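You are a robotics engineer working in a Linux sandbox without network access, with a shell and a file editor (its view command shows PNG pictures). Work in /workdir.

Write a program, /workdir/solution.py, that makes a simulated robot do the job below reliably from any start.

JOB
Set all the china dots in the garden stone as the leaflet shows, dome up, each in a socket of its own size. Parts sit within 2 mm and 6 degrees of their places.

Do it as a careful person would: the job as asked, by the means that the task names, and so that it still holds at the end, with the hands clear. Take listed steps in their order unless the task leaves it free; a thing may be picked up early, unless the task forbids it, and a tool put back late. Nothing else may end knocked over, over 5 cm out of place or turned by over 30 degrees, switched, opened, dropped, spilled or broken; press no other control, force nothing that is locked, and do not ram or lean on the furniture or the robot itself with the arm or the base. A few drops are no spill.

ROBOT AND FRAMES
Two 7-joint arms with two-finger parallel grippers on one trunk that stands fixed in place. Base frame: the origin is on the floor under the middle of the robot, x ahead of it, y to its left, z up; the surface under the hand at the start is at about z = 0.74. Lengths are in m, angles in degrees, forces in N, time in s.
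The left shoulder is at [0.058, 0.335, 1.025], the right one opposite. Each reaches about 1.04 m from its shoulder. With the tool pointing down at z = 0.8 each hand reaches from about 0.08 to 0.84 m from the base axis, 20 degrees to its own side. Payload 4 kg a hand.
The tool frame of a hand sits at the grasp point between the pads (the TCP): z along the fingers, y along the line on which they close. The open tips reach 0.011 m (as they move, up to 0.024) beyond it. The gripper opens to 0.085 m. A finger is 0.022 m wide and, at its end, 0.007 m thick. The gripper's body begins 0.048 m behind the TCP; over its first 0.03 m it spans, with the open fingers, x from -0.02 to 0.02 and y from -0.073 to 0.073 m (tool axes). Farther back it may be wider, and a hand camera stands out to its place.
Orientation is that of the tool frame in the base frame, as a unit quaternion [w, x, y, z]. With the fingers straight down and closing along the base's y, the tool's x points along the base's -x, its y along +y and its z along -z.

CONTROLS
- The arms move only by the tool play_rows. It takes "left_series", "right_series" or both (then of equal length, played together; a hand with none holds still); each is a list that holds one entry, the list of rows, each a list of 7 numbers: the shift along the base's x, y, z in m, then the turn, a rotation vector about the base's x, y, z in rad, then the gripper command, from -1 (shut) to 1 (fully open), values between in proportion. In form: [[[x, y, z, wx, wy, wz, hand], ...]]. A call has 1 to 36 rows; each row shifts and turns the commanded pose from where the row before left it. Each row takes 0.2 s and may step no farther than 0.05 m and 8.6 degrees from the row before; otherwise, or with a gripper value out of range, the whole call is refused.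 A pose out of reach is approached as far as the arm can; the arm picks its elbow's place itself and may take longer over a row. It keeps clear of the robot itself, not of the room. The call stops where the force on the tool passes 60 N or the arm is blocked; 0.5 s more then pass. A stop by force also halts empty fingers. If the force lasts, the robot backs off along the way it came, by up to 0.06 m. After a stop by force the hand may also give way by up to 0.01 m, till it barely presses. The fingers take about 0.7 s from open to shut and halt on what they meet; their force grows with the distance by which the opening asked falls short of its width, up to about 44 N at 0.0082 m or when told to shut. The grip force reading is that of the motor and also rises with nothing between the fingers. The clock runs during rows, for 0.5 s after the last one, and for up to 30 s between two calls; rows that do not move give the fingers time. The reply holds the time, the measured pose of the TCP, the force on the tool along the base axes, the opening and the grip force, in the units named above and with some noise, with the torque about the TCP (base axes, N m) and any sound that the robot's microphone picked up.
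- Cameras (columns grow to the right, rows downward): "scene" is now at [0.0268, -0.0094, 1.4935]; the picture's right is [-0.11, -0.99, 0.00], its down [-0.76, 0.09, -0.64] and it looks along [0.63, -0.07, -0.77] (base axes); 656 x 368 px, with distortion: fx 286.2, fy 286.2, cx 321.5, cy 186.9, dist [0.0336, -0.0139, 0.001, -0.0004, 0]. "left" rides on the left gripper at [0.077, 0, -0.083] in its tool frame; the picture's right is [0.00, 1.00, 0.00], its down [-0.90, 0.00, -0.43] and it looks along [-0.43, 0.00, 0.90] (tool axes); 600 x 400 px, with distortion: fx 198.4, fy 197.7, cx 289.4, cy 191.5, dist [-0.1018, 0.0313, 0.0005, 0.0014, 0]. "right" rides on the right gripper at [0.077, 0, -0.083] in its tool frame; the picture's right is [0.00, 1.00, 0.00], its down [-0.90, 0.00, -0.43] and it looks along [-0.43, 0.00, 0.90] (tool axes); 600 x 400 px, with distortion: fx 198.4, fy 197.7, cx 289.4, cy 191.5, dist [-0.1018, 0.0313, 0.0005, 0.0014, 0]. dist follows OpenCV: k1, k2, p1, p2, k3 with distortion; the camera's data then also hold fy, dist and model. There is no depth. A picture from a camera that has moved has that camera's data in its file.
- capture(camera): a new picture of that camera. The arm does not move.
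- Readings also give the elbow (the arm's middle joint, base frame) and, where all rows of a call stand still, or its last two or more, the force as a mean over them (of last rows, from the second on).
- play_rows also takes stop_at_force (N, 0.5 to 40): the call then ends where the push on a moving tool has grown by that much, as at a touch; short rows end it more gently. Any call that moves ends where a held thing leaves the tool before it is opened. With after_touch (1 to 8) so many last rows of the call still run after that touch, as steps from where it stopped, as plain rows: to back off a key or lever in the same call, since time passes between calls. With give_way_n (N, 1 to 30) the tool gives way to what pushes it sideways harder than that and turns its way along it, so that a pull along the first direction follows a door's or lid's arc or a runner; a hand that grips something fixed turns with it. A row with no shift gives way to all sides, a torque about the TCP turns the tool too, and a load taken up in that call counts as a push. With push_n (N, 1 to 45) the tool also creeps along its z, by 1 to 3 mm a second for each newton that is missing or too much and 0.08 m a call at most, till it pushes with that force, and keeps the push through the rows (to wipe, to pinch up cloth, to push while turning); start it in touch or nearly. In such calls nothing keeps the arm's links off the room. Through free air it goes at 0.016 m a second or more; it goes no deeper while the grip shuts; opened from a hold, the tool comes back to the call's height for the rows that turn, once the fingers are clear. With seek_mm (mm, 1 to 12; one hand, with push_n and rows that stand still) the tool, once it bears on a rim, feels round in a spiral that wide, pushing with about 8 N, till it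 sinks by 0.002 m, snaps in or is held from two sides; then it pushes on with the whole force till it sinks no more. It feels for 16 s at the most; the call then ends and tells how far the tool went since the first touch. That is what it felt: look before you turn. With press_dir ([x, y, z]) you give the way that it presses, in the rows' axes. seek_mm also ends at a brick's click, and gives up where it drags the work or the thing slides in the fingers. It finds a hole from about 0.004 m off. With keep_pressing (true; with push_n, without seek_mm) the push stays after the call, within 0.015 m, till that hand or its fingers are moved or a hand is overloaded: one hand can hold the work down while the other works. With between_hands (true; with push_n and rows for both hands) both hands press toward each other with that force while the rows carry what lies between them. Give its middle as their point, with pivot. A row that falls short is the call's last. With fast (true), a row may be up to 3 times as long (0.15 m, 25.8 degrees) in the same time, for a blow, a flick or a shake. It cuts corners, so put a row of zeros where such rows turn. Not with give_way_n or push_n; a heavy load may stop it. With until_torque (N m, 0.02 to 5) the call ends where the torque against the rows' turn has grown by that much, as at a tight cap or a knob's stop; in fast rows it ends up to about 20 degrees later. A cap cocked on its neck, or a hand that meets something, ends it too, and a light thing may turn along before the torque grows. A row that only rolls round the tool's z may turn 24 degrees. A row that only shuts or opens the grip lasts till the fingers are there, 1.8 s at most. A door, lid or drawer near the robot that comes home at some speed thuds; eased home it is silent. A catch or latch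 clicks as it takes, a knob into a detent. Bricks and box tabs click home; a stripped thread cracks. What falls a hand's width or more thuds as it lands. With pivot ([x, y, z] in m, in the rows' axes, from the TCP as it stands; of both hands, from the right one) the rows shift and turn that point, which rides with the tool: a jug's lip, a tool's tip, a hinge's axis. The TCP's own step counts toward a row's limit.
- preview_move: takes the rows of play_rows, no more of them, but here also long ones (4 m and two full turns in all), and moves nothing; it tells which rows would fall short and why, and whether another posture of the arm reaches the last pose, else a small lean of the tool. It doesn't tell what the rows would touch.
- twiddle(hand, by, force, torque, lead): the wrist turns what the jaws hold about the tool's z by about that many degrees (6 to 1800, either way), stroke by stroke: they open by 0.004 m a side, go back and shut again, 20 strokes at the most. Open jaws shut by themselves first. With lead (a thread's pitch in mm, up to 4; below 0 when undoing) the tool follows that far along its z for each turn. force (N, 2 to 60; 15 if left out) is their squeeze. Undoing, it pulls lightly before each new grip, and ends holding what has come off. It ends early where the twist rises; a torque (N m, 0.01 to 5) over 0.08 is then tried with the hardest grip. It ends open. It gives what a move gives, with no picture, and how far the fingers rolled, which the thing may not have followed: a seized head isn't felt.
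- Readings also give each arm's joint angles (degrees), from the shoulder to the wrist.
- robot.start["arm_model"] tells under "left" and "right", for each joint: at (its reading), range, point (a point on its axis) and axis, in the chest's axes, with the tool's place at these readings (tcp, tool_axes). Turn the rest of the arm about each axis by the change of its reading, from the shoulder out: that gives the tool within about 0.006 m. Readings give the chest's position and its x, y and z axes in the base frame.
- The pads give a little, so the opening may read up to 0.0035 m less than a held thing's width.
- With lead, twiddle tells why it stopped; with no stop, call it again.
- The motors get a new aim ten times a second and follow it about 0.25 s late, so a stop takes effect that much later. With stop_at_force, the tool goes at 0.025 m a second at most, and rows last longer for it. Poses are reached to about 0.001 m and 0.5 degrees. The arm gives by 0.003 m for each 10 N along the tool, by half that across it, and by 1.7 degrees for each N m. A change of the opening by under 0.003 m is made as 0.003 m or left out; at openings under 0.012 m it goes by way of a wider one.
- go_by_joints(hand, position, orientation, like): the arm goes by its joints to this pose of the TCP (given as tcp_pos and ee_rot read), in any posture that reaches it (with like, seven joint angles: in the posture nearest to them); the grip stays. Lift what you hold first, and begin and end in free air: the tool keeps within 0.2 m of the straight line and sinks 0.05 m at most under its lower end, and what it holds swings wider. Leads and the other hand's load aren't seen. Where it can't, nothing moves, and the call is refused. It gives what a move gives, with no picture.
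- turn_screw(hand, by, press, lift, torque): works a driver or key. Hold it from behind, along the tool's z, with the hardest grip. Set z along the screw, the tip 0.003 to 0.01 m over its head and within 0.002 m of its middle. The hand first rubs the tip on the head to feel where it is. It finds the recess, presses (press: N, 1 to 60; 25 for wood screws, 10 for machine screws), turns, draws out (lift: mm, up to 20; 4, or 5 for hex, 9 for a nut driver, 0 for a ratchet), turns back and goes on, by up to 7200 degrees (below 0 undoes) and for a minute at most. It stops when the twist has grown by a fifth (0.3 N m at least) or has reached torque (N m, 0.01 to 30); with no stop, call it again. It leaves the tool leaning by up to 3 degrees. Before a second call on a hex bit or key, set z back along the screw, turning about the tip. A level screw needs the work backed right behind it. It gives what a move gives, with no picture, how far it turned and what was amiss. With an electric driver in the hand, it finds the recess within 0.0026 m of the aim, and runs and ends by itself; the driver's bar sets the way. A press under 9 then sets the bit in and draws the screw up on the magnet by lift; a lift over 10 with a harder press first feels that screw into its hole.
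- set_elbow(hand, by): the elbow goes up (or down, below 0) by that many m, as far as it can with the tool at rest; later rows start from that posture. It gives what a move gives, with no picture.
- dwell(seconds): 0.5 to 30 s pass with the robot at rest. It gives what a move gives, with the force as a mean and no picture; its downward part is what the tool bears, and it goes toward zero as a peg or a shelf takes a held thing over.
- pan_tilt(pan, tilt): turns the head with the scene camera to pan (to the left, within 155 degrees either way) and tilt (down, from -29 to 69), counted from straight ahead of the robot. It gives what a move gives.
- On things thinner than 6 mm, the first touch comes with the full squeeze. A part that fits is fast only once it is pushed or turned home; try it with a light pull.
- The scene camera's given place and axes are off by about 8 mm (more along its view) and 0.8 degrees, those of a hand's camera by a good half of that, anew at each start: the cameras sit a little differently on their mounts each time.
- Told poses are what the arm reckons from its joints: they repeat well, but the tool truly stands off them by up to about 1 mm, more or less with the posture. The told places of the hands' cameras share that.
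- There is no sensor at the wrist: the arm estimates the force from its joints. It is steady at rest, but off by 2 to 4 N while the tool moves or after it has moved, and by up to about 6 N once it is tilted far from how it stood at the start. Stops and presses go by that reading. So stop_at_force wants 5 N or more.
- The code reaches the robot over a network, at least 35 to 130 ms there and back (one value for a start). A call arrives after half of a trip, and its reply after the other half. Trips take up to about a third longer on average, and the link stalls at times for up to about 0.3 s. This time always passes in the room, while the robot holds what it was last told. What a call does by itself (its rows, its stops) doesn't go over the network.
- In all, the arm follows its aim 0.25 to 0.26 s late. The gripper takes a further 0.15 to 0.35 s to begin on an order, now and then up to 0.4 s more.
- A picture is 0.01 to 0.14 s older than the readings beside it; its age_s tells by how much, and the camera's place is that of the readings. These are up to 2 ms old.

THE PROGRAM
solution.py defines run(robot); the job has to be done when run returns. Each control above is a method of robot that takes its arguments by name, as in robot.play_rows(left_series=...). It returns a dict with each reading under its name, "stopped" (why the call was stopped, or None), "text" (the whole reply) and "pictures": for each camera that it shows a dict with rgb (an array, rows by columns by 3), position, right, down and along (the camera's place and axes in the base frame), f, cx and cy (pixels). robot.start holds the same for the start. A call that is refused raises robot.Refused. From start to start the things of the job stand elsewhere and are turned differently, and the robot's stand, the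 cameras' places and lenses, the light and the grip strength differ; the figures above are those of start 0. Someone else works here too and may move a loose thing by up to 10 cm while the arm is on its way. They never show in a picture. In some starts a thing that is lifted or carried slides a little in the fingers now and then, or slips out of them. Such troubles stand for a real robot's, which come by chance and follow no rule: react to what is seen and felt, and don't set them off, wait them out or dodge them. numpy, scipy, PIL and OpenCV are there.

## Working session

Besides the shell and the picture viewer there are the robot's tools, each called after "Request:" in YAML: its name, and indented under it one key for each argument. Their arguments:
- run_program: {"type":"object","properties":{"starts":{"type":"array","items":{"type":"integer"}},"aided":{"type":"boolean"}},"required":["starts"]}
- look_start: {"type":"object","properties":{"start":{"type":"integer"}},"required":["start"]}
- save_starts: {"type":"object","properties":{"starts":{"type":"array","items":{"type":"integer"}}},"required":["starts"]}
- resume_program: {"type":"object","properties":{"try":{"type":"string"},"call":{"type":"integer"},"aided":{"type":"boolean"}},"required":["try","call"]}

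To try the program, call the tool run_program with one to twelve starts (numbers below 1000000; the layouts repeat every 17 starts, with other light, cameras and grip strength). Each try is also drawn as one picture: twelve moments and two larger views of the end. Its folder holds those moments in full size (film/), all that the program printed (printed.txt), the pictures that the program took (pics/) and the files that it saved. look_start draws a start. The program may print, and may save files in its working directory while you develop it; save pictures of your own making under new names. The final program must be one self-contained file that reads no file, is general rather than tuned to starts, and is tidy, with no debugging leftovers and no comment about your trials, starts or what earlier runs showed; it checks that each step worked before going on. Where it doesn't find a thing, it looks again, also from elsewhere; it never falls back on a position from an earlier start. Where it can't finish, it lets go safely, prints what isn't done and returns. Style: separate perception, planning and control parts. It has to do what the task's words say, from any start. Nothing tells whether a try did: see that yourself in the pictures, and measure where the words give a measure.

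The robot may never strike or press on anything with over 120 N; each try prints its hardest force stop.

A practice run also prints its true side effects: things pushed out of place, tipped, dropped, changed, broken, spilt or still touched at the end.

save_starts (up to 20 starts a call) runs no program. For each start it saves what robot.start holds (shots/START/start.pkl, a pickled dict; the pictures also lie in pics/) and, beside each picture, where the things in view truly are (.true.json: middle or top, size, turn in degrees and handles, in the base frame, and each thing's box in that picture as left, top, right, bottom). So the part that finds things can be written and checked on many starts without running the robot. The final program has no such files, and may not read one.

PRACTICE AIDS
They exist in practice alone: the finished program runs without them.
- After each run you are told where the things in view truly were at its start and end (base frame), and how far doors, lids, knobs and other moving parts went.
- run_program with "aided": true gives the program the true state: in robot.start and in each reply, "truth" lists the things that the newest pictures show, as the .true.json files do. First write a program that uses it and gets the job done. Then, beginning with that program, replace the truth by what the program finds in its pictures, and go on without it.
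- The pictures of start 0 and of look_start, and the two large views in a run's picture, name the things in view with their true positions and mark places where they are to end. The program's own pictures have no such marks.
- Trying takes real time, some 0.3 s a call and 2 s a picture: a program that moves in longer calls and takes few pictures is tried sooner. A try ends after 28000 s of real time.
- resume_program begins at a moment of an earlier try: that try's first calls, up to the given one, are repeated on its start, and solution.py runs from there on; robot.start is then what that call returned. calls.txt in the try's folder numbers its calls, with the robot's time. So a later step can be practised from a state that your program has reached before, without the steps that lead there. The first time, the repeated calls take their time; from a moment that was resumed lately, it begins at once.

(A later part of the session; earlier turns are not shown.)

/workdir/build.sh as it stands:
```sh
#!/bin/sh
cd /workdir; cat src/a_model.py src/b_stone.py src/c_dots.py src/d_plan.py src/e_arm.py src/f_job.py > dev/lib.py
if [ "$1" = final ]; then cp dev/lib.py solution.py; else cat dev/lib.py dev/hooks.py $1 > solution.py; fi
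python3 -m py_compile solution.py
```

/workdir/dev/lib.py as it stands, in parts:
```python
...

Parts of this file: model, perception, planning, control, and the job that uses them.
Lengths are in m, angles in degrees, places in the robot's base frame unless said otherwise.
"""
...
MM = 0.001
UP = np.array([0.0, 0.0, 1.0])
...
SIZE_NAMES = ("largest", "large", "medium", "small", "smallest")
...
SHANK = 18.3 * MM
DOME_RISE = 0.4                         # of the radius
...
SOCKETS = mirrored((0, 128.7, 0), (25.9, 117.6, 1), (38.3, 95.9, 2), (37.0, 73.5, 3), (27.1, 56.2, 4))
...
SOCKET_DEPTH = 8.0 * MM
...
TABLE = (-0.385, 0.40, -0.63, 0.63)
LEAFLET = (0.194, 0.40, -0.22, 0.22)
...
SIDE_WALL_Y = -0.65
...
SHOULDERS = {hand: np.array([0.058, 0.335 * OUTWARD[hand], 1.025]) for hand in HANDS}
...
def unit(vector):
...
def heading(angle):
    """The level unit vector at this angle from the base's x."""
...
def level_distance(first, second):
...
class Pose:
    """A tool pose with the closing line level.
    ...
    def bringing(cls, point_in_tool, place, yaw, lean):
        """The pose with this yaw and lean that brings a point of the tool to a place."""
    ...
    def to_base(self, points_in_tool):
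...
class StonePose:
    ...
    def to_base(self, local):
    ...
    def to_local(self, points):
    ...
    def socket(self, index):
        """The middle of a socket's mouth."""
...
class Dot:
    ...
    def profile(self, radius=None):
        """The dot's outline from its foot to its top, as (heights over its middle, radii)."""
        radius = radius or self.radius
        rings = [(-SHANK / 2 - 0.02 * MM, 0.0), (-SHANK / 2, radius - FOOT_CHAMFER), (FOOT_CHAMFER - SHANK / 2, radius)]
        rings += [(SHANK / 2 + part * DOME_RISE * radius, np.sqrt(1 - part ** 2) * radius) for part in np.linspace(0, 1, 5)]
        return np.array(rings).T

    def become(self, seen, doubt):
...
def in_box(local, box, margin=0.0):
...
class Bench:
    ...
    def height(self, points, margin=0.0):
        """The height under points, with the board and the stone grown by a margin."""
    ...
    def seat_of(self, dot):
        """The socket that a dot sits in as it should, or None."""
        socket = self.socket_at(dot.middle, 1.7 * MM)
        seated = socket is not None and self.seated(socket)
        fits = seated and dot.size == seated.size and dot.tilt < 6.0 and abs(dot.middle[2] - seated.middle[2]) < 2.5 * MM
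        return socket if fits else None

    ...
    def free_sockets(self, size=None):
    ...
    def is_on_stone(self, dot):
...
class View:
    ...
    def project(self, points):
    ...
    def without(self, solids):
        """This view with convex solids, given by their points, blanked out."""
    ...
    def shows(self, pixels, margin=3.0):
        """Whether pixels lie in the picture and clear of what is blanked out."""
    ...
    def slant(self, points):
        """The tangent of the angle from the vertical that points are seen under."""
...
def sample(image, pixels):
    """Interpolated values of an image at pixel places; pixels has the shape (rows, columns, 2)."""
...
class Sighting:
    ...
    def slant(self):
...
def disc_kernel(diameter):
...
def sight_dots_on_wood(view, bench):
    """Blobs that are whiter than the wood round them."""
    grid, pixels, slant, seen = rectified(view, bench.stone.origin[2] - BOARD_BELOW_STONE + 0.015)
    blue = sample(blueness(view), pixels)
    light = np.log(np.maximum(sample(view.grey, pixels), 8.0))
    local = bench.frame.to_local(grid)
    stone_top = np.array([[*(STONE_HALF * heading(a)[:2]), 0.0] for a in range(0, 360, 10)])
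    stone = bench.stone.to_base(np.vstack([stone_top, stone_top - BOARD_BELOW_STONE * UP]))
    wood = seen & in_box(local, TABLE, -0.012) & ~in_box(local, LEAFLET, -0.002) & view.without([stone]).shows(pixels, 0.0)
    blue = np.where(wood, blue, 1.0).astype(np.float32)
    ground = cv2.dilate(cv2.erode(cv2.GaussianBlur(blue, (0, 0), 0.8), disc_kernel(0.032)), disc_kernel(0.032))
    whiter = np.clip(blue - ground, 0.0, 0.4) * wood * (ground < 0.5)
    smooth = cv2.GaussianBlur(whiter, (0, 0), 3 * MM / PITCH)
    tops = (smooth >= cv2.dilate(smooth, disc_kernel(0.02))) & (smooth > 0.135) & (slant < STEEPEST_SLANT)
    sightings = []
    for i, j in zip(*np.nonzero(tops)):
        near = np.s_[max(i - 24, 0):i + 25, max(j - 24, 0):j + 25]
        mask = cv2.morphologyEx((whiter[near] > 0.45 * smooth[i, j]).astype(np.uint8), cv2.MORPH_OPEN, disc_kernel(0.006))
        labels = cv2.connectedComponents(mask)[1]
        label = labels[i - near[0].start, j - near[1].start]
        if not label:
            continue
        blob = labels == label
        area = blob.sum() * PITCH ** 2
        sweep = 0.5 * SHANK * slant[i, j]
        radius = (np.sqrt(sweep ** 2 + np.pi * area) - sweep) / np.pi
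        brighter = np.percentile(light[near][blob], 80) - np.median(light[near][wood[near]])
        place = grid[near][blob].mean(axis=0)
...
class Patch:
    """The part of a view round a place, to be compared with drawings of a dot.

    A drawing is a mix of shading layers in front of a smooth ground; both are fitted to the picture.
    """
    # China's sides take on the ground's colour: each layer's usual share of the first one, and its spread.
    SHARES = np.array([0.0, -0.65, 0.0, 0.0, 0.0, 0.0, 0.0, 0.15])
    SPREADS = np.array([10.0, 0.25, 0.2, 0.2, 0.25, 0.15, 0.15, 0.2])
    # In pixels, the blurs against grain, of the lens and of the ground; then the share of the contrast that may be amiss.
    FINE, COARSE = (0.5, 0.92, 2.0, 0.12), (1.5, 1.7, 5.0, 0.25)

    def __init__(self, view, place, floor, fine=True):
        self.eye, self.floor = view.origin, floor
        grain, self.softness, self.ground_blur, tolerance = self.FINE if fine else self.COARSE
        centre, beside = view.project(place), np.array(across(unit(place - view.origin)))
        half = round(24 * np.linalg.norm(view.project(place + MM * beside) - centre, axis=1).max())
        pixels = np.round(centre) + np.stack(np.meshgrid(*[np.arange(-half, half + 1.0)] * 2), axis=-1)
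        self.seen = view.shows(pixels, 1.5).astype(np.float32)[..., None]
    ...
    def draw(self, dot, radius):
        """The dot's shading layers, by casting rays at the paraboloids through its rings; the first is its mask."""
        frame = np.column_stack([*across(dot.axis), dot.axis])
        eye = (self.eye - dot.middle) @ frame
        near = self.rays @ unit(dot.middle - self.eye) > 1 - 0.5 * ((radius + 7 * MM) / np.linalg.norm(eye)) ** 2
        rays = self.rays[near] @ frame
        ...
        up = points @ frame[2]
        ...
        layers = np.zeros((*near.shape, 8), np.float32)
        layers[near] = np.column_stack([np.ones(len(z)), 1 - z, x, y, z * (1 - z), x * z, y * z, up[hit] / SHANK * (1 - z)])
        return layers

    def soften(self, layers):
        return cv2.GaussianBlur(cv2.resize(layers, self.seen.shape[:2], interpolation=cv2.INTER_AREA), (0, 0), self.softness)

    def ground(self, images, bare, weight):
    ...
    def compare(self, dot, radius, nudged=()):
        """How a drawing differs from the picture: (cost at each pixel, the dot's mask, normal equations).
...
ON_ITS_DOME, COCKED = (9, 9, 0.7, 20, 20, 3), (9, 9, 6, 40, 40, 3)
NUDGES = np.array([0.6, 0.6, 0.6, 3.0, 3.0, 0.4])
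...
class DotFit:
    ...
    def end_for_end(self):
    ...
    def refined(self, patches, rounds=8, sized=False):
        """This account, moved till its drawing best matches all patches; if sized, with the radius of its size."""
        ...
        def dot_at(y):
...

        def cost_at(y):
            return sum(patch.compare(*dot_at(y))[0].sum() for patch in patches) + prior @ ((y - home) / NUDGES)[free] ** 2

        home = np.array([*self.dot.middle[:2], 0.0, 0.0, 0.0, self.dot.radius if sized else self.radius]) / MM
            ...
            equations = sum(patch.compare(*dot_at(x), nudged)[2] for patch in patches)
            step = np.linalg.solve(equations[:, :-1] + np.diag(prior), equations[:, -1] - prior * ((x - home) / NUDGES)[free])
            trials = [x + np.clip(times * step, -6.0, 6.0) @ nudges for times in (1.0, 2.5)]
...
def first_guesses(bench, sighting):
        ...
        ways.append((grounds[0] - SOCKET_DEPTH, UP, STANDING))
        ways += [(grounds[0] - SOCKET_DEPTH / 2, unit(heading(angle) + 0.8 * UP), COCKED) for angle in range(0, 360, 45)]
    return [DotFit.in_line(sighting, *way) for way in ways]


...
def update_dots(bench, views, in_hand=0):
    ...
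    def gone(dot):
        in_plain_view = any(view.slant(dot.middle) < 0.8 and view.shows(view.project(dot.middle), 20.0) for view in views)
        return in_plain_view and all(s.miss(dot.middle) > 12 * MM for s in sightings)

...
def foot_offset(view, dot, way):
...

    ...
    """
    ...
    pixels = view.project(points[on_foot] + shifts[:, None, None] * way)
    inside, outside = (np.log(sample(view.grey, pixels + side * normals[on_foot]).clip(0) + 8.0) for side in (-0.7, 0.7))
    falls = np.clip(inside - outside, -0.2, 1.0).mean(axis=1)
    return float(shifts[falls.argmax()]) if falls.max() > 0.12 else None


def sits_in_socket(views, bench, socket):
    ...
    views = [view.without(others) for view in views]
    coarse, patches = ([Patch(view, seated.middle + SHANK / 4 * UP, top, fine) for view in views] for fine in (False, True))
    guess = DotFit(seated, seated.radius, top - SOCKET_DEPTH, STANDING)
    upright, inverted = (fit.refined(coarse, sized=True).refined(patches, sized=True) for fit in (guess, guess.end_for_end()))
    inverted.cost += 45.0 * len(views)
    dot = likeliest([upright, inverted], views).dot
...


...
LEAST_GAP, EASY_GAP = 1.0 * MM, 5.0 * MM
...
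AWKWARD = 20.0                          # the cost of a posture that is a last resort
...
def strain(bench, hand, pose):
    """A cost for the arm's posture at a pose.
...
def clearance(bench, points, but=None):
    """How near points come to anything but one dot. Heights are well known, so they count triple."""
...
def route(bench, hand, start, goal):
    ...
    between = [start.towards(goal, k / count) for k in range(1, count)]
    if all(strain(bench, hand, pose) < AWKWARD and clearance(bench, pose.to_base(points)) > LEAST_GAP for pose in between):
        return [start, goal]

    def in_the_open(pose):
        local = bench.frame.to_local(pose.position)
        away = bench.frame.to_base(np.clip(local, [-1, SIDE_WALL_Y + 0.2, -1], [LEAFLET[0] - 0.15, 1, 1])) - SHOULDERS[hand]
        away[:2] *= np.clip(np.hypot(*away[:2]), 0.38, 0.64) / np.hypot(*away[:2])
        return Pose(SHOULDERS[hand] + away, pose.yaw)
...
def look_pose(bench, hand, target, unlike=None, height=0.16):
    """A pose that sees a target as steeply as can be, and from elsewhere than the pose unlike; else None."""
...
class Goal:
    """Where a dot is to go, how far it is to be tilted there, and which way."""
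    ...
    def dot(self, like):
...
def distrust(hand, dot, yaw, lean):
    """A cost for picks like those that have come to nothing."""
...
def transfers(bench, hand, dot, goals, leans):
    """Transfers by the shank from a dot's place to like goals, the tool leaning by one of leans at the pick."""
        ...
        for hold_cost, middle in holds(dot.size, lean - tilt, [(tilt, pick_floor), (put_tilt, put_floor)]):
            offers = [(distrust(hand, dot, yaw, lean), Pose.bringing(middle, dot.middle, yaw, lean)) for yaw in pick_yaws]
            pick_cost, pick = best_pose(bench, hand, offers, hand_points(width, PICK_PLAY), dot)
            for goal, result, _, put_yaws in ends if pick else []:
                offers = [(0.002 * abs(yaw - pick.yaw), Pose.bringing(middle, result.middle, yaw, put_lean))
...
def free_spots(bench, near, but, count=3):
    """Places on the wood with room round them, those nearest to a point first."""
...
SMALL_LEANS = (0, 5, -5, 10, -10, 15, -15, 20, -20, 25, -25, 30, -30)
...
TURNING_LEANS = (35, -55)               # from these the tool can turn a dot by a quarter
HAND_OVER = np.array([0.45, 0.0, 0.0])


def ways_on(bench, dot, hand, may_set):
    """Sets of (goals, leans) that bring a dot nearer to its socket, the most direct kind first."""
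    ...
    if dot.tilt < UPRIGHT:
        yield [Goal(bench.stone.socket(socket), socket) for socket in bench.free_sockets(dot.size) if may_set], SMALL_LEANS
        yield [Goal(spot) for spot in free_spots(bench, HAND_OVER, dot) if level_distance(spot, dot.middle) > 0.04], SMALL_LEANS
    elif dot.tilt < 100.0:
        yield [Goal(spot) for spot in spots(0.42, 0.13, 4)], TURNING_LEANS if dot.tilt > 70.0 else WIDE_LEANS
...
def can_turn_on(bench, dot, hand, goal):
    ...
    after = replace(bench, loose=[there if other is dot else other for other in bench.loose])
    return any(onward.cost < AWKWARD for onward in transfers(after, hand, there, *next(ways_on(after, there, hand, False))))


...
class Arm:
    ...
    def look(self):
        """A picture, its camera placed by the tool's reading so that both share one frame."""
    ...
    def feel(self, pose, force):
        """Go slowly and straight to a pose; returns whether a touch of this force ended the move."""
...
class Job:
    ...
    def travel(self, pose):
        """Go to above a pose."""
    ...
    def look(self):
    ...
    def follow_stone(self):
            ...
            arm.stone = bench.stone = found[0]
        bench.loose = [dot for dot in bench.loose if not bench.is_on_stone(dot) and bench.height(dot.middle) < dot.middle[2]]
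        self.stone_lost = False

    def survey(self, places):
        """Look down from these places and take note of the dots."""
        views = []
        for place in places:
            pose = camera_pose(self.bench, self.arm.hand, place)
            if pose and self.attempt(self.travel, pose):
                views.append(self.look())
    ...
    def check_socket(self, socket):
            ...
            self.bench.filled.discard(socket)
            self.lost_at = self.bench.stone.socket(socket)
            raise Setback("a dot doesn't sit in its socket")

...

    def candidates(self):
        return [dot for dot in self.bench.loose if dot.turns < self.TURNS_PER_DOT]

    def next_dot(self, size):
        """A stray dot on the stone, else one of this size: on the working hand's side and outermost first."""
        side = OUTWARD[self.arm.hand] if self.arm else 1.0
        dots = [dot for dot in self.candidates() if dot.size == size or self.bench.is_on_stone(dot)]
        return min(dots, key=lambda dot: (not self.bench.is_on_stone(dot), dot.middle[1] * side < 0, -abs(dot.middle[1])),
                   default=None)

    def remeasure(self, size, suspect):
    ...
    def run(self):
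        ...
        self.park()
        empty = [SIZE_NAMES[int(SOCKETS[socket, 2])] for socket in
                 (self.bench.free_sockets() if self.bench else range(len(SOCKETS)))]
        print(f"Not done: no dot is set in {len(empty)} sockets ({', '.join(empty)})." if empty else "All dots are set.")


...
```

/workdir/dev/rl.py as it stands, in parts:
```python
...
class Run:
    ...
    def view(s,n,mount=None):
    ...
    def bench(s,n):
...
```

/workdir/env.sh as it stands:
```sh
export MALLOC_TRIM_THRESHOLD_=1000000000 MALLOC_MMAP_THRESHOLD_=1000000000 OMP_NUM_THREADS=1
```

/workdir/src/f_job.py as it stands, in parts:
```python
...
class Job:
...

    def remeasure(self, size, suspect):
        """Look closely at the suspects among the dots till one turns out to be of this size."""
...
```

```bash
cd /workdir && cp dev/lib.py dev/lib_before.py && python3 - <<'E'
def rep(p,*pairs):
    s=open(p).read()
    for a,b in pairs:
        assert s.count(a)==1,(p,a,s.count(a))
        s=s.replace(a,b)
    open(p,'w').write(s)
rep('src/a_model.py',
('''Parts of this file: model, perception, planning, control, and the job that uses them.
''','''The head's camera finds the stone, and each hand's camera is set by the stone's painted discs.
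A dot is measured from close above, stood up first if it lies, taken by its shank, and let down
into its socket by feel. Each step is checked; after a setback the job goes on from a fresh look.

Parts of this file: model, perception, planning, control, and the job that uses them.
'''),
('''        rings += [(SHANK / 2 + part * DOME_RISE * radius, np.sqrt(1 - part ** 2) * radius) for part in np.linspace(0, 1, 5)]
''','''        rings += [(SHANK / 2 + part * DOME_RISE * radius, np.sqrt(1 - part ** 2) * radius)
                  for part in np.linspace(0, 1, 5)]
'''),
('''        seated = socket is not None and self.seated(socket)
        fits = seated and dot.size == seated.size and dot.tilt < 6.0 and abs(dot.middle[2] - seated.middle[2]) < 2.5 * MM
''','''        if socket is None:
            return None
        seated = self.seated(socket)
        fits = dot.size == seated.size and dot.tilt < 6.0 and abs(dot.middle[2] - seated.middle[2]) < 2.5 * MM
'''))
rep('src/c_dots.py',
('''    wood = seen & in_box(local, TABLE, -0.012) & ~in_box(local, LEAFLET, -0.002) & view.without([stone]).shows(pixels, 0.0)
''','''    wood = seen & in_box(local, TABLE, -0.012) & ~in_box(local, LEAFLET, -0.002)
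    wood &= view.without([stone]).shows(pixels, 0.0)
'''),
('''        mask = cv2.morphologyEx((whiter[near] > 0.45 * smooth[i, j]).astype(np.uint8), cv2.MORPH_OPEN, disc_kernel(0.006))
        labels = cv2.connectedComponents(mask)[1]
''','''        mask = (whiter[near] > 0.45 * smooth[i, j]).astype(np.uint8)
        labels = cv2.connectedComponents(cv2.morphologyEx(mask, cv2.MORPH_OPEN, disc_kernel(0.006)))[1]
'''),
("    # In pixels, the blurs against grain, of the lens and of the ground; then the share of the contrast that may be amiss.\n",
 "    # The blurs in pixels (against grain, of the lens, of the ground) and the share of contrast that may be amiss.\n"),
('''        layers[near] = np.column_stack([np.ones(len(z)), 1 - z, x, y, z * (1 - z), x * z, y * z, up[hit] / SHANK * (1 - z)])
''','''        side = 1 - z
        layers[near] = np.column_stack([np.ones(len(z)), side, x, y, z * side, x * z, y * z, up[hit] / SHANK * side])
'''),
('''        return cv2.GaussianBlur(cv2.resize(layers, self.seen.shape[:2], interpolation=cv2.INTER_AREA), (0, 0), self.softness)
''','''        """A drawing as the camera would see it."""
        layers = cv2.resize(layers, self.seen.shape[:2], interpolation=cv2.INTER_AREA)
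        return cv2.GaussianBlur(layers, (0, 0), self.softness)
'''),
('''        def cost_at(y):
            return sum(patch.compare(*dot_at(y))[0].sum() for patch in patches) + prior @ ((y - home) / NUDGES)[free] ** 2
''','''        def straying(y):
            return ((y - home) / NUDGES)[free]

        def cost_at(y):
            return sum(patch.compare(*dot_at(y))[0].sum() for patch in patches) + prior @ straying(y) ** 2
'''),
("equations[:, -1] - prior * ((x - home) / NUDGES)[free])","equations[:, -1] - prior * straying(x))"),
('''        ways += [(grounds[0] - SOCKET_DEPTH / 2, unit(heading(angle) + 0.8 * UP), COCKED) for angle in range(0, 360, 45)]
''','''        ways += [(grounds[0] - SOCKET_DEPTH / 2, unit(heading(angle) + 0.8 * UP), COCKED)
                 for angle in range(0, 360, 45)]
'''),
('''        in_plain_view = any(view.slant(dot.middle) < 0.8 and view.shows(view.project(dot.middle), 20.0) for view in views)
        return in_plain_view and all''','''        in_sight = any(view.slant(dot.middle) < 0.8 and view.shows(view.project(dot.middle), 20.0) for view in views)
        return in_sight and all'''),
('''    inside, outside = (np.log(sample(view.grey, pixels + side * normals[on_foot]).clip(0) + 8.0) for side in (-0.7, 0.7))
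''','''    inside, outside = (np.log(sample(view.grey, pixels + side * normals[on_foot]).clip(0) + 8.0)
                       for side in (-0.7, 0.7))
'''),
('''    coarse, patches = ([Patch(view, seated.middle + SHANK / 4 * UP, top, fine) for view in views] for fine in (False, True))
''','''    coarse, fine = ([Patch(view, seated.middle + SHANK / 4 * UP, top, detail) for view in views]
                    for detail in (False, True))
'''),
('''    upright, inverted = (fit.refined(coarse, sized=True).refined(patches, sized=True) for fit in (guess, guess.end_for_end()))
''','''    upright, inverted = (fit.refined(coarse, sized=True).refined(fine, sized=True)
                         for fit in (guess, guess.end_for_end()))
'''))
rep('src/d_plan.py',
('''    if all(strain(bench, hand, pose) < AWKWARD and clearance(bench, pose.to_base(points)) > LEAST_GAP for pose in between):
''','''    if all(strain(bench, hand, pose) < AWKWARD and clearance(bench, pose.to_base(points)) > LEAST_GAP
           for pose in between):
'''),
('''        local = bench.frame.to_local(pose.position)
        away = bench.frame.to_base(np.clip(local, [-1, SIDE_WALL_Y + 0.2, -1], [LEAFLET[0] - 0.15, 1, 1])) - SHOULDERS[hand]
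''','''        local = np.clip(bench.frame.to_local(pose.position), [-1, SIDE_WALL_Y + 0.2, -1], [LEAFLET[0] - 0.15, 1, 1])
        away = bench.frame.to_base(local) - SHOULDERS[hand]
'''),
('''            offers = [(distrust(hand, dot, yaw, lean), Pose.bringing(middle, dot.middle, yaw, lean)) for yaw in pick_yaws]
''','''            offers = [(distrust(hand, dot, yaw, lean), Pose.bringing(middle, dot.middle, yaw, lean))
                      for yaw in pick_yaws]
'''),
('''        yield [Goal(bench.stone.socket(socket), socket) for socket in bench.free_sockets(dot.size) if may_set], SMALL_LEANS
        yield [Goal(spot) for spot in free_spots(bench, HAND_OVER, dot) if level_distance(spot, dot.middle) > 0.04], SMALL_LEANS
''','''        sockets = bench.free_sockets(dot.size) if may_set else []
        yield [Goal(bench.stone.socket(socket), socket) for socket in sockets], SMALL_LEANS
        shared = free_spots(bench, HAND_OVER, dot)
        yield [Goal(spot) for spot in shared if level_distance(spot, dot.middle) > 0.04], SMALL_LEANS
'''),
('''HAND_OVER = np.array([0.45, 0.0, 0.0])
''','''HAND_OVER = np.array([0.45, 0.0, 0.0])  # both hands reach here with ease
'''),
('''    return any(onward.cost < AWKWARD for onward in transfers(after, hand, there, *next(ways_on(after, there, hand, False))))
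''','''    goals, leans = next(ways_on(after, there, hand, False))
    return any(onward.cost < AWKWARD for onward in transfers(after, hand, there, goals, leans))
'''))
rep('src/f_job.py',
('''        bench.loose = [dot for dot in bench.loose if not bench.is_on_stone(dot) and bench.height(dot.middle) < dot.middle[2]]
''','''        bench.loose = [dot for dot in bench.loose if bench.height(dot.middle) < dot.middle[2] < bench.stone.origin[2]]
'''),
('''        views = []
        for _ in range(2):
            self.travel(look_pose(self.bench, self.arm.hand, self.bench.stone.socket(socket), self.arm.pose if views else None))
''','''        place, views = self.bench.stone.socket(socket), []
        for _ in range(2):
            self.travel(look_pose(self.bench, self.arm.hand, place, self.arm.pose if views else None))
'''),
('''            self.lost_at = self.bench.stone.socket(socket)
''','''            self.lost_at = place
'''),
('''        dots = [dot for dot in self.candidates() if dot.size == size or self.bench.is_on_stone(dot)]
        return min(dots, key=lambda dot: (not self.bench.is_on_stone(dot), dot.middle[1] * side < 0, -abs(dot.middle[1])),
                   default=None)
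''','''        is_stray = self.bench.is_on_stone
        dots = [dot for dot in self.bench.loose if dot.turns < self.TURNS_PER_DOT and (dot.size == size or is_stray(dot))]
        return min(dots, key=lambda dot: (not is_stray(dot), dot.middle[1] * side < 0, -abs(dot.middle[1])), default=None)
'''),
('''    def candidates(self):
        return [dot for dot in self.bench.loose if dot.turns < self.TURNS_PER_DOT]

''',''),
('''        empty = [SIZE_NAMES[int(SOCKETS[socket, 2])] for socket in
                 (self.bench.free_sockets() if self.bench else range(len(SOCKETS)))]
        print(f"Not done: no dot is set in {len(empty)} sockets ({', '.join(empty)})." if empty else "All dots are set.")
''','''        self.report()

    def report(self):
        empty = SOCKETS[self.bench.free_sockets()] if self.bench else SOCKETS
        names = ", ".join(SIZE_NAMES[int(size)] for size in sorted(empty[:, 2]))
        print(f"Not done: no dot is set in {len(empty)} sockets ({names})." if names else "All dots are set.")
'''))
E
./build.sh final; awk 'length>120{print FILENAME":"FNR": "$0}' src/*.py; python3 -c "
import numpy as np,solution as s
print(s.SOCKETS[[]].shape)"; grep -n -B3 -A3 "^# ====.*" solution.py | head -80
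```

```text
src/f_job.py:371:         dots = [dot for dot in self.bench.loose if dot.turns < self.TURNS_PER_DOT and (dot.size == size or is_stray(dot))]
src/f_job.py:372:         return min(dots, key=lambda dot: (not is_stray(dot), dot.middle[1] * side < 0, -abs(dot.middle[1])), default=None)
(0, 3)
16-import numpy as np
17-from scipy.spatial.transform import Rotation
18-
19:# ======================================================================================
20-# Model: the kit, the work place and the robot's hands
21:# ======================================================================================
22-
23-MM = 0.001
24-UP = np.array([0.0, 0.0, 1.0])
--
314-    def is_on_paint(self, dot):
315-        return self.is_on_stone(dot) and in_discs(self.stone.to_local(dot.middle), PAINTED_DISCS, PAINTED_DISCS[:, 2])
316-
317:# ======================================================================================
318-# Perception
319:# ======================================================================================
320-
321-class View:
322-    """A picture with its camera. mount is the camera's offset (mm, mrad) from its told place."""
--
976-            and all(is_white(view, bench, dot) for view in views))
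977-
978-
979:# ======================================================================================
980-# Planning
981:# ======================================================================================
982-
983-TIP_CLEARANCE = 2.0 * MM                # between the finger tips and what lies under them
984-LEAST_GAP, EASY_GAP = 1.0 * MM, 5.0 * MM
--
1339-            yield from (transfer for transfer in found if transfer.cost < AWKWARD)
1340-            awkward += [transfer for transfer in found if transfer.cost >= AWKWARD]
1341-    yield from awkward
1342:# ======================================================================================
1343-# Control
1344:# ======================================================================================
1345-
1346-class Arm:
1347-    """One arm with its gripper and camera. It keeps track of the pose that the arm aims at."""
--
1473-        return not self.strayed
1474-
1475-
1476:# ======================================================================================
1477-# The job
1478:# ======================================================================================
1479-
1480-class Setback(Exception):
1481-    """A step didn't work out; the job can go on after a fresh look."""
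```

```bash
cd /workdir && python3 - <<'E'
p='src/f_job.py'; s=open(p).read()
a=s.index("        is_stray = self.bench.is_on_stone"); b=s.index("    def remeasure")
s=s[:a]+'''        is_stray = self.bench.is_on_stone
        dots = [dot for dot in self.bench.loose if dot.size == size or is_stray(dot)]
        return min((dot for dot in dots if dot.turns < self.TURNS_PER_DOT), default=None,
                   key=lambda dot: (not is_stray(dot), dot.middle[1] * side < 0, -abs(dot.middle[1])))

'''+s[b:]
open(p,'w').write(s)
import glob
fs=sorted(glob.glob('src/*.py'))
for f in fs:
    t=open(f).read().strip('\n')+'\n'
    open(f,'w').write(t+('\n\n' if f!=fs[-1] else ''))
E
./build.sh final; awk 'length>120' solution.py; grep -n -c "" solution.py; grep -n -i "trial\|start [0-9]\|debug\|TODO\|open(\|pickle\|truth" solution.py; sed -n '/^class Setback/,$p' solution.py | sed -n '85,260p'
```

```text
1938
839:            trials = [x + np.clip(times * step, -6.0, 6.0) @ nudges for times in (1.0, 2.5)]
840:            lower, better = min(((cost_at(trial), trial) for trial in trials), key=lambda entry: entry[0])
1108:    def in_the_open(pose):
1114:    return [start, in_the_open(start), in_the_open(goal), goal]
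            raise Setback("the stone isn't to be seen")
        return stone

    def calibrate_hand(self):
        """Find how the hand's camera sits, and the stone's pose as this arm reckons it."""
        traces = []
        for place, turn, lean in self.CALIBRATION_VIEWS:
            pose = camera_pose(self.bench, self.arm.hand, self.mirrored_place(place), turn, lean)
            if pose and self.attempt(self.travel, pose):
                found = find_stone(self.look(), self.bench.stone, self.ROUGH_MISS, 8.0)
                traces += [found[1]] if found else []
        mount, stone, miss = calibrate(traces, self.bench.stone) if len(traces) >= 4 else (None, None, np.inf)
        if miss > 0.35:
            self.park()
            self.bench.stone = self.spot_the_stone()
            raise Setback("the stone wasn't seen well enough to set the camera by")
        self.arm.mount, self.arm.stone, self.bench.stone = mount, stone, stone
        if level_distance(stone.origin, self.bench.frame.origin) < self.ROUGH_MISS:
            self.bench.frame = stone

    def confirm_stone(self, view):
        """Measure the stone anew, where it is thought to be."""
        found = fit_stone(view.without([dot_surface(dot) for dot in self.bench.dots()]), self.bench.stone, 0.5)
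        if not found:
            self.stone_lost = True
            raise Setback("the stone isn't where it was")
        self.arm.stone = self.bench.stone = found[0]

    def follow_stone(self):
        """Find the stone again after it has been moved, and forget what was taken for dots on it."""
        bench, hand = self.bench, self.arm.hand
        self.park()
        self.use(hand)
        rough = self.spot_the_stone()
        bench.stone = StonePose(np.array([*rough.origin[:2], bench.stone.origin[2]]), rough.yaw)
        self.travel(camera_pose(bench, hand, self.mirrored_place((-0.04, 0.04, 0.17))))
        found = find_stone(self.look(), bench.stone, self.ROUGH_MISS, 0.5)
        if not found:
            raise Setback("the hand's camera doesn't see the stone")
        for arm in self.arms.values():
            arm.stone = bench.stone = found[0]
        bench.loose = [dot for dot in bench.loose if bench.height(dot.middle) < dot.middle[2] < bench.stone.origin[2]]
        self.stone_lost = False

    def survey(self, places):
        """Look down from these places and take note of the dots."""
        views = []
        for place in places:
            pose = camera_pose(self.bench, self.arm.hand, place)
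            if pose and self.attempt(self.travel, pose):
                views.append(self.look())
        update_dots(self.bench, views)

    def survey_all(self, local_places):
        for hand in self.hands():
            self.use(hand)
            self.survey([self.mirrored_place(place) for place in local_places])

    def measure(self, dot, unlike=None):
        """Look at a dot from close above for its size and how it stands or lies; returns its sighting.

        The look is from elsewhere than the pose unlike, but a lying dot's ends are told apart best from straight above.
        """
        lying = abs(dot.axis[2]) < 0.3
        self.travel(look_pose(self.bench, self.arm.hand, dot.middle, None if lying else unlike))
        view = self.look()
        if self.bench.is_on_stone(dot):
            self.confirm_stone(view)
        dot.doubt = np.inf
        sightings = update_dots(self.bench, [view])
        if dot.doubt == np.inf:
            self.bench.loose = [other for other in self.bench.loose if other is not dot]
            raise Setback("a dot is no longer where it was")
        dot.doubt = min(dot.doubt, self.CLOSE_LOOK)
        return min(sightings, key=lambda sighting: sighting.miss(dot.middle))

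    # ---- one dot ---------------------------------------------------------------------

    def plan(self, dot, hands, may_set):
        """The best transfer for a dot that its arm can follow, with that arm at work; else None."""
        for transfer in options(self.bench, dot, hands, may_set):
            self.use(transfer.hand)
            if self.arm.can_follow([*route(self.bench, transfer.hand, self.arm.pose, transfer.pick), transfer.pick,
                                    *route(self.bench, transfer.hand, transfer.pick, transfer.put), transfer.put]):
                return transfer
        return None

    def go_over_pick(self, transfer):
        self.arm.asked_opening = transfer.width + 2 * PICK_PLAY
        self.travel(transfer.pick)

    def look_from_pick(self, dot, transfer, sighting, views):
        """Add a look from over the pick to the views of a dot, and fit the dot to them all."""
        self.go_over_pick(transfer)
        views.append(self.look())
        fit = fit_dot(self.bench, sighting, views)
        if fit.likeness < LEAST_LIKENESS and not self.bench.is_on_paint(fit.dot):
            dot.failed.append((transfer.hand, transfer.pick))
            raise Setback("a dot isn't seen well")
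        dot.become(fit.dot, dot.doubt)
        if self.bench.seat_of(dot) is not None:
            self.bench.filled.add(self.bench.seat_of(dot))
            self.bench.loose.remove(dot)
            raise Setback("a dot that was to be taken sits in its socket already")

    def approach(self, dot, may_set):
        """Measure a dot from above and from over its grasp; returns the transfer that fits what is seen, or None."""
        before = replace(dot)

        def check_size():
            if dot.size != before.size:
                raise Setback("a dot is of another size than it seemed")

        transfer = self.plan(dot, self.hands(), may_set)
        if transfer is None:
            self.use(nearer_hand(dot.middle))
        self.arm.asked_opening = 2 * dot.radius + 2 * PICK_PLAY
        arm, sighting = self.arm, self.measure(dot, transfer and raised(self.bench, transfer.pick))
        check_size()
        if transfer is None or angle_between(dot.axis, before.axis) > 10.0:
            transfer = self.plan(dot, self.hands(), may_set)
        if transfer and self.arm is not arm:
            sighting = self.measure(dot, raised(self.bench, transfer.pick))
        views = [sighting.view]
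        while transfer and len(views) < 3:
            last = transfer.pick
            self.look_from_pick(dot, transfer, sighting, views)
            check_size()
            transfer = self.plan(dot, [self.arm.hand], may_set)
            if transfer and abs(transfer.pick.lean - last.lean) < 12.0 and abs(transfer.pick.yaw - last.yaw) < 25.0:
                break
        return transfer

    def grasp(self, dot, transfer):
        arm = self.arm
        dot.failed.append((transfer.hand, transfer.pick))
        self.go_over_pick(transfer)
        if arm.feel(transfer.pick, self.TOUCH):
            raise Setback("the fingers met something on the way down")
        arm.set_opening(0.0)
        if not 2 * dot.radius - 1.5 * MM < arm.opening < transfer.width + 0.8 * MM:
            arm.set_opening(max(arm.opening, transfer.width) + 2 * PICK_PLAY)
            raise Setback("the fingers didn't close on the dot as they should")
        dot.failed.clear()
        arm.held = dot.moved(arm.axes.T, -arm.axes.T @ arm.position)
        arm.held.middle[1] = 0.0
        self.bench.loose.remove(dot)

    def pose_for(self, middle, like):
        """The pose, turned like another, that brings the held dot's middle to a place."""
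        return Pose.bringing(self.arm.held.middle, middle, like.yaw, like.lean)

    def check_room(self, view, pose):
        """See that nothing has come to lie where the hand and its dot are to go."""
        update_dots(self.bench, [view], in_hand=1)
        dot = self.arm.held.moved(pose.axes, pose.position)
        points = np.vstack([dot_surface(dot), pose.to_base(hand_points(round(self.arm.opening, 3), RELEASE_PLAY))])
        if dot_clearance(self.bench.loose, points) < 0.0:
            raise Setback("a dot lies in the way")

    def let_go(self):
        self.arm.set_opening(self.arm.opening + 2 * RELEASE_PLAY + MM)
        self.arm.held = None
        self.lift()

    def put_down(self, transfer):
        pose = self.pose_for(transfer.result.middle, transfer.put)
        self.travel(pose)
        self.check_room(self.look(), pose)
        self.arm.feel(pose.shifted(-6 * MM * UP), self.TOUCH)
        self.check_hold()
        self.bench.loose.append(transfer.result)
        self.let_go()

    def set_in_socket(self, transfer):
        arm, bench, socket = self.arm, self.bench, transfer.socket
```

```bash
cd /workdir && python3 - <<'E'
p='src/c_dots.py'; s=open(p).read()
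s=s.replace('''            trials = [x + np.clip(times * step, -6.0, 6.0) @ nudges for times in (1.0, 2.5)]
            lower, better = min(((cost_at(trial), trial) for trial in trials), key=lambda entry: entry[0])
''','''            onward = [x + np.clip(times * step, -6.0, 6.0) @ nudges for times in (1.0, 2.5)]
            lower, better = min(((cost_at(y), y) for y in onward), key=lambda entry: entry[0])
''')
open(p,'w').write(s)
E
./build.sh && . ./env.sh && python3 dev/t_dome.py | tail -4
```

```text
4   0.21   0.02   0.21   -23   240 014_start78 529
4   0.21   0.01   0.21   -17   231 014_start78 521
4   0.24   0.00   0.21   -14   187 013_start61 402
4   0.74   0.02   0.17    99   737 013_start66 391
```

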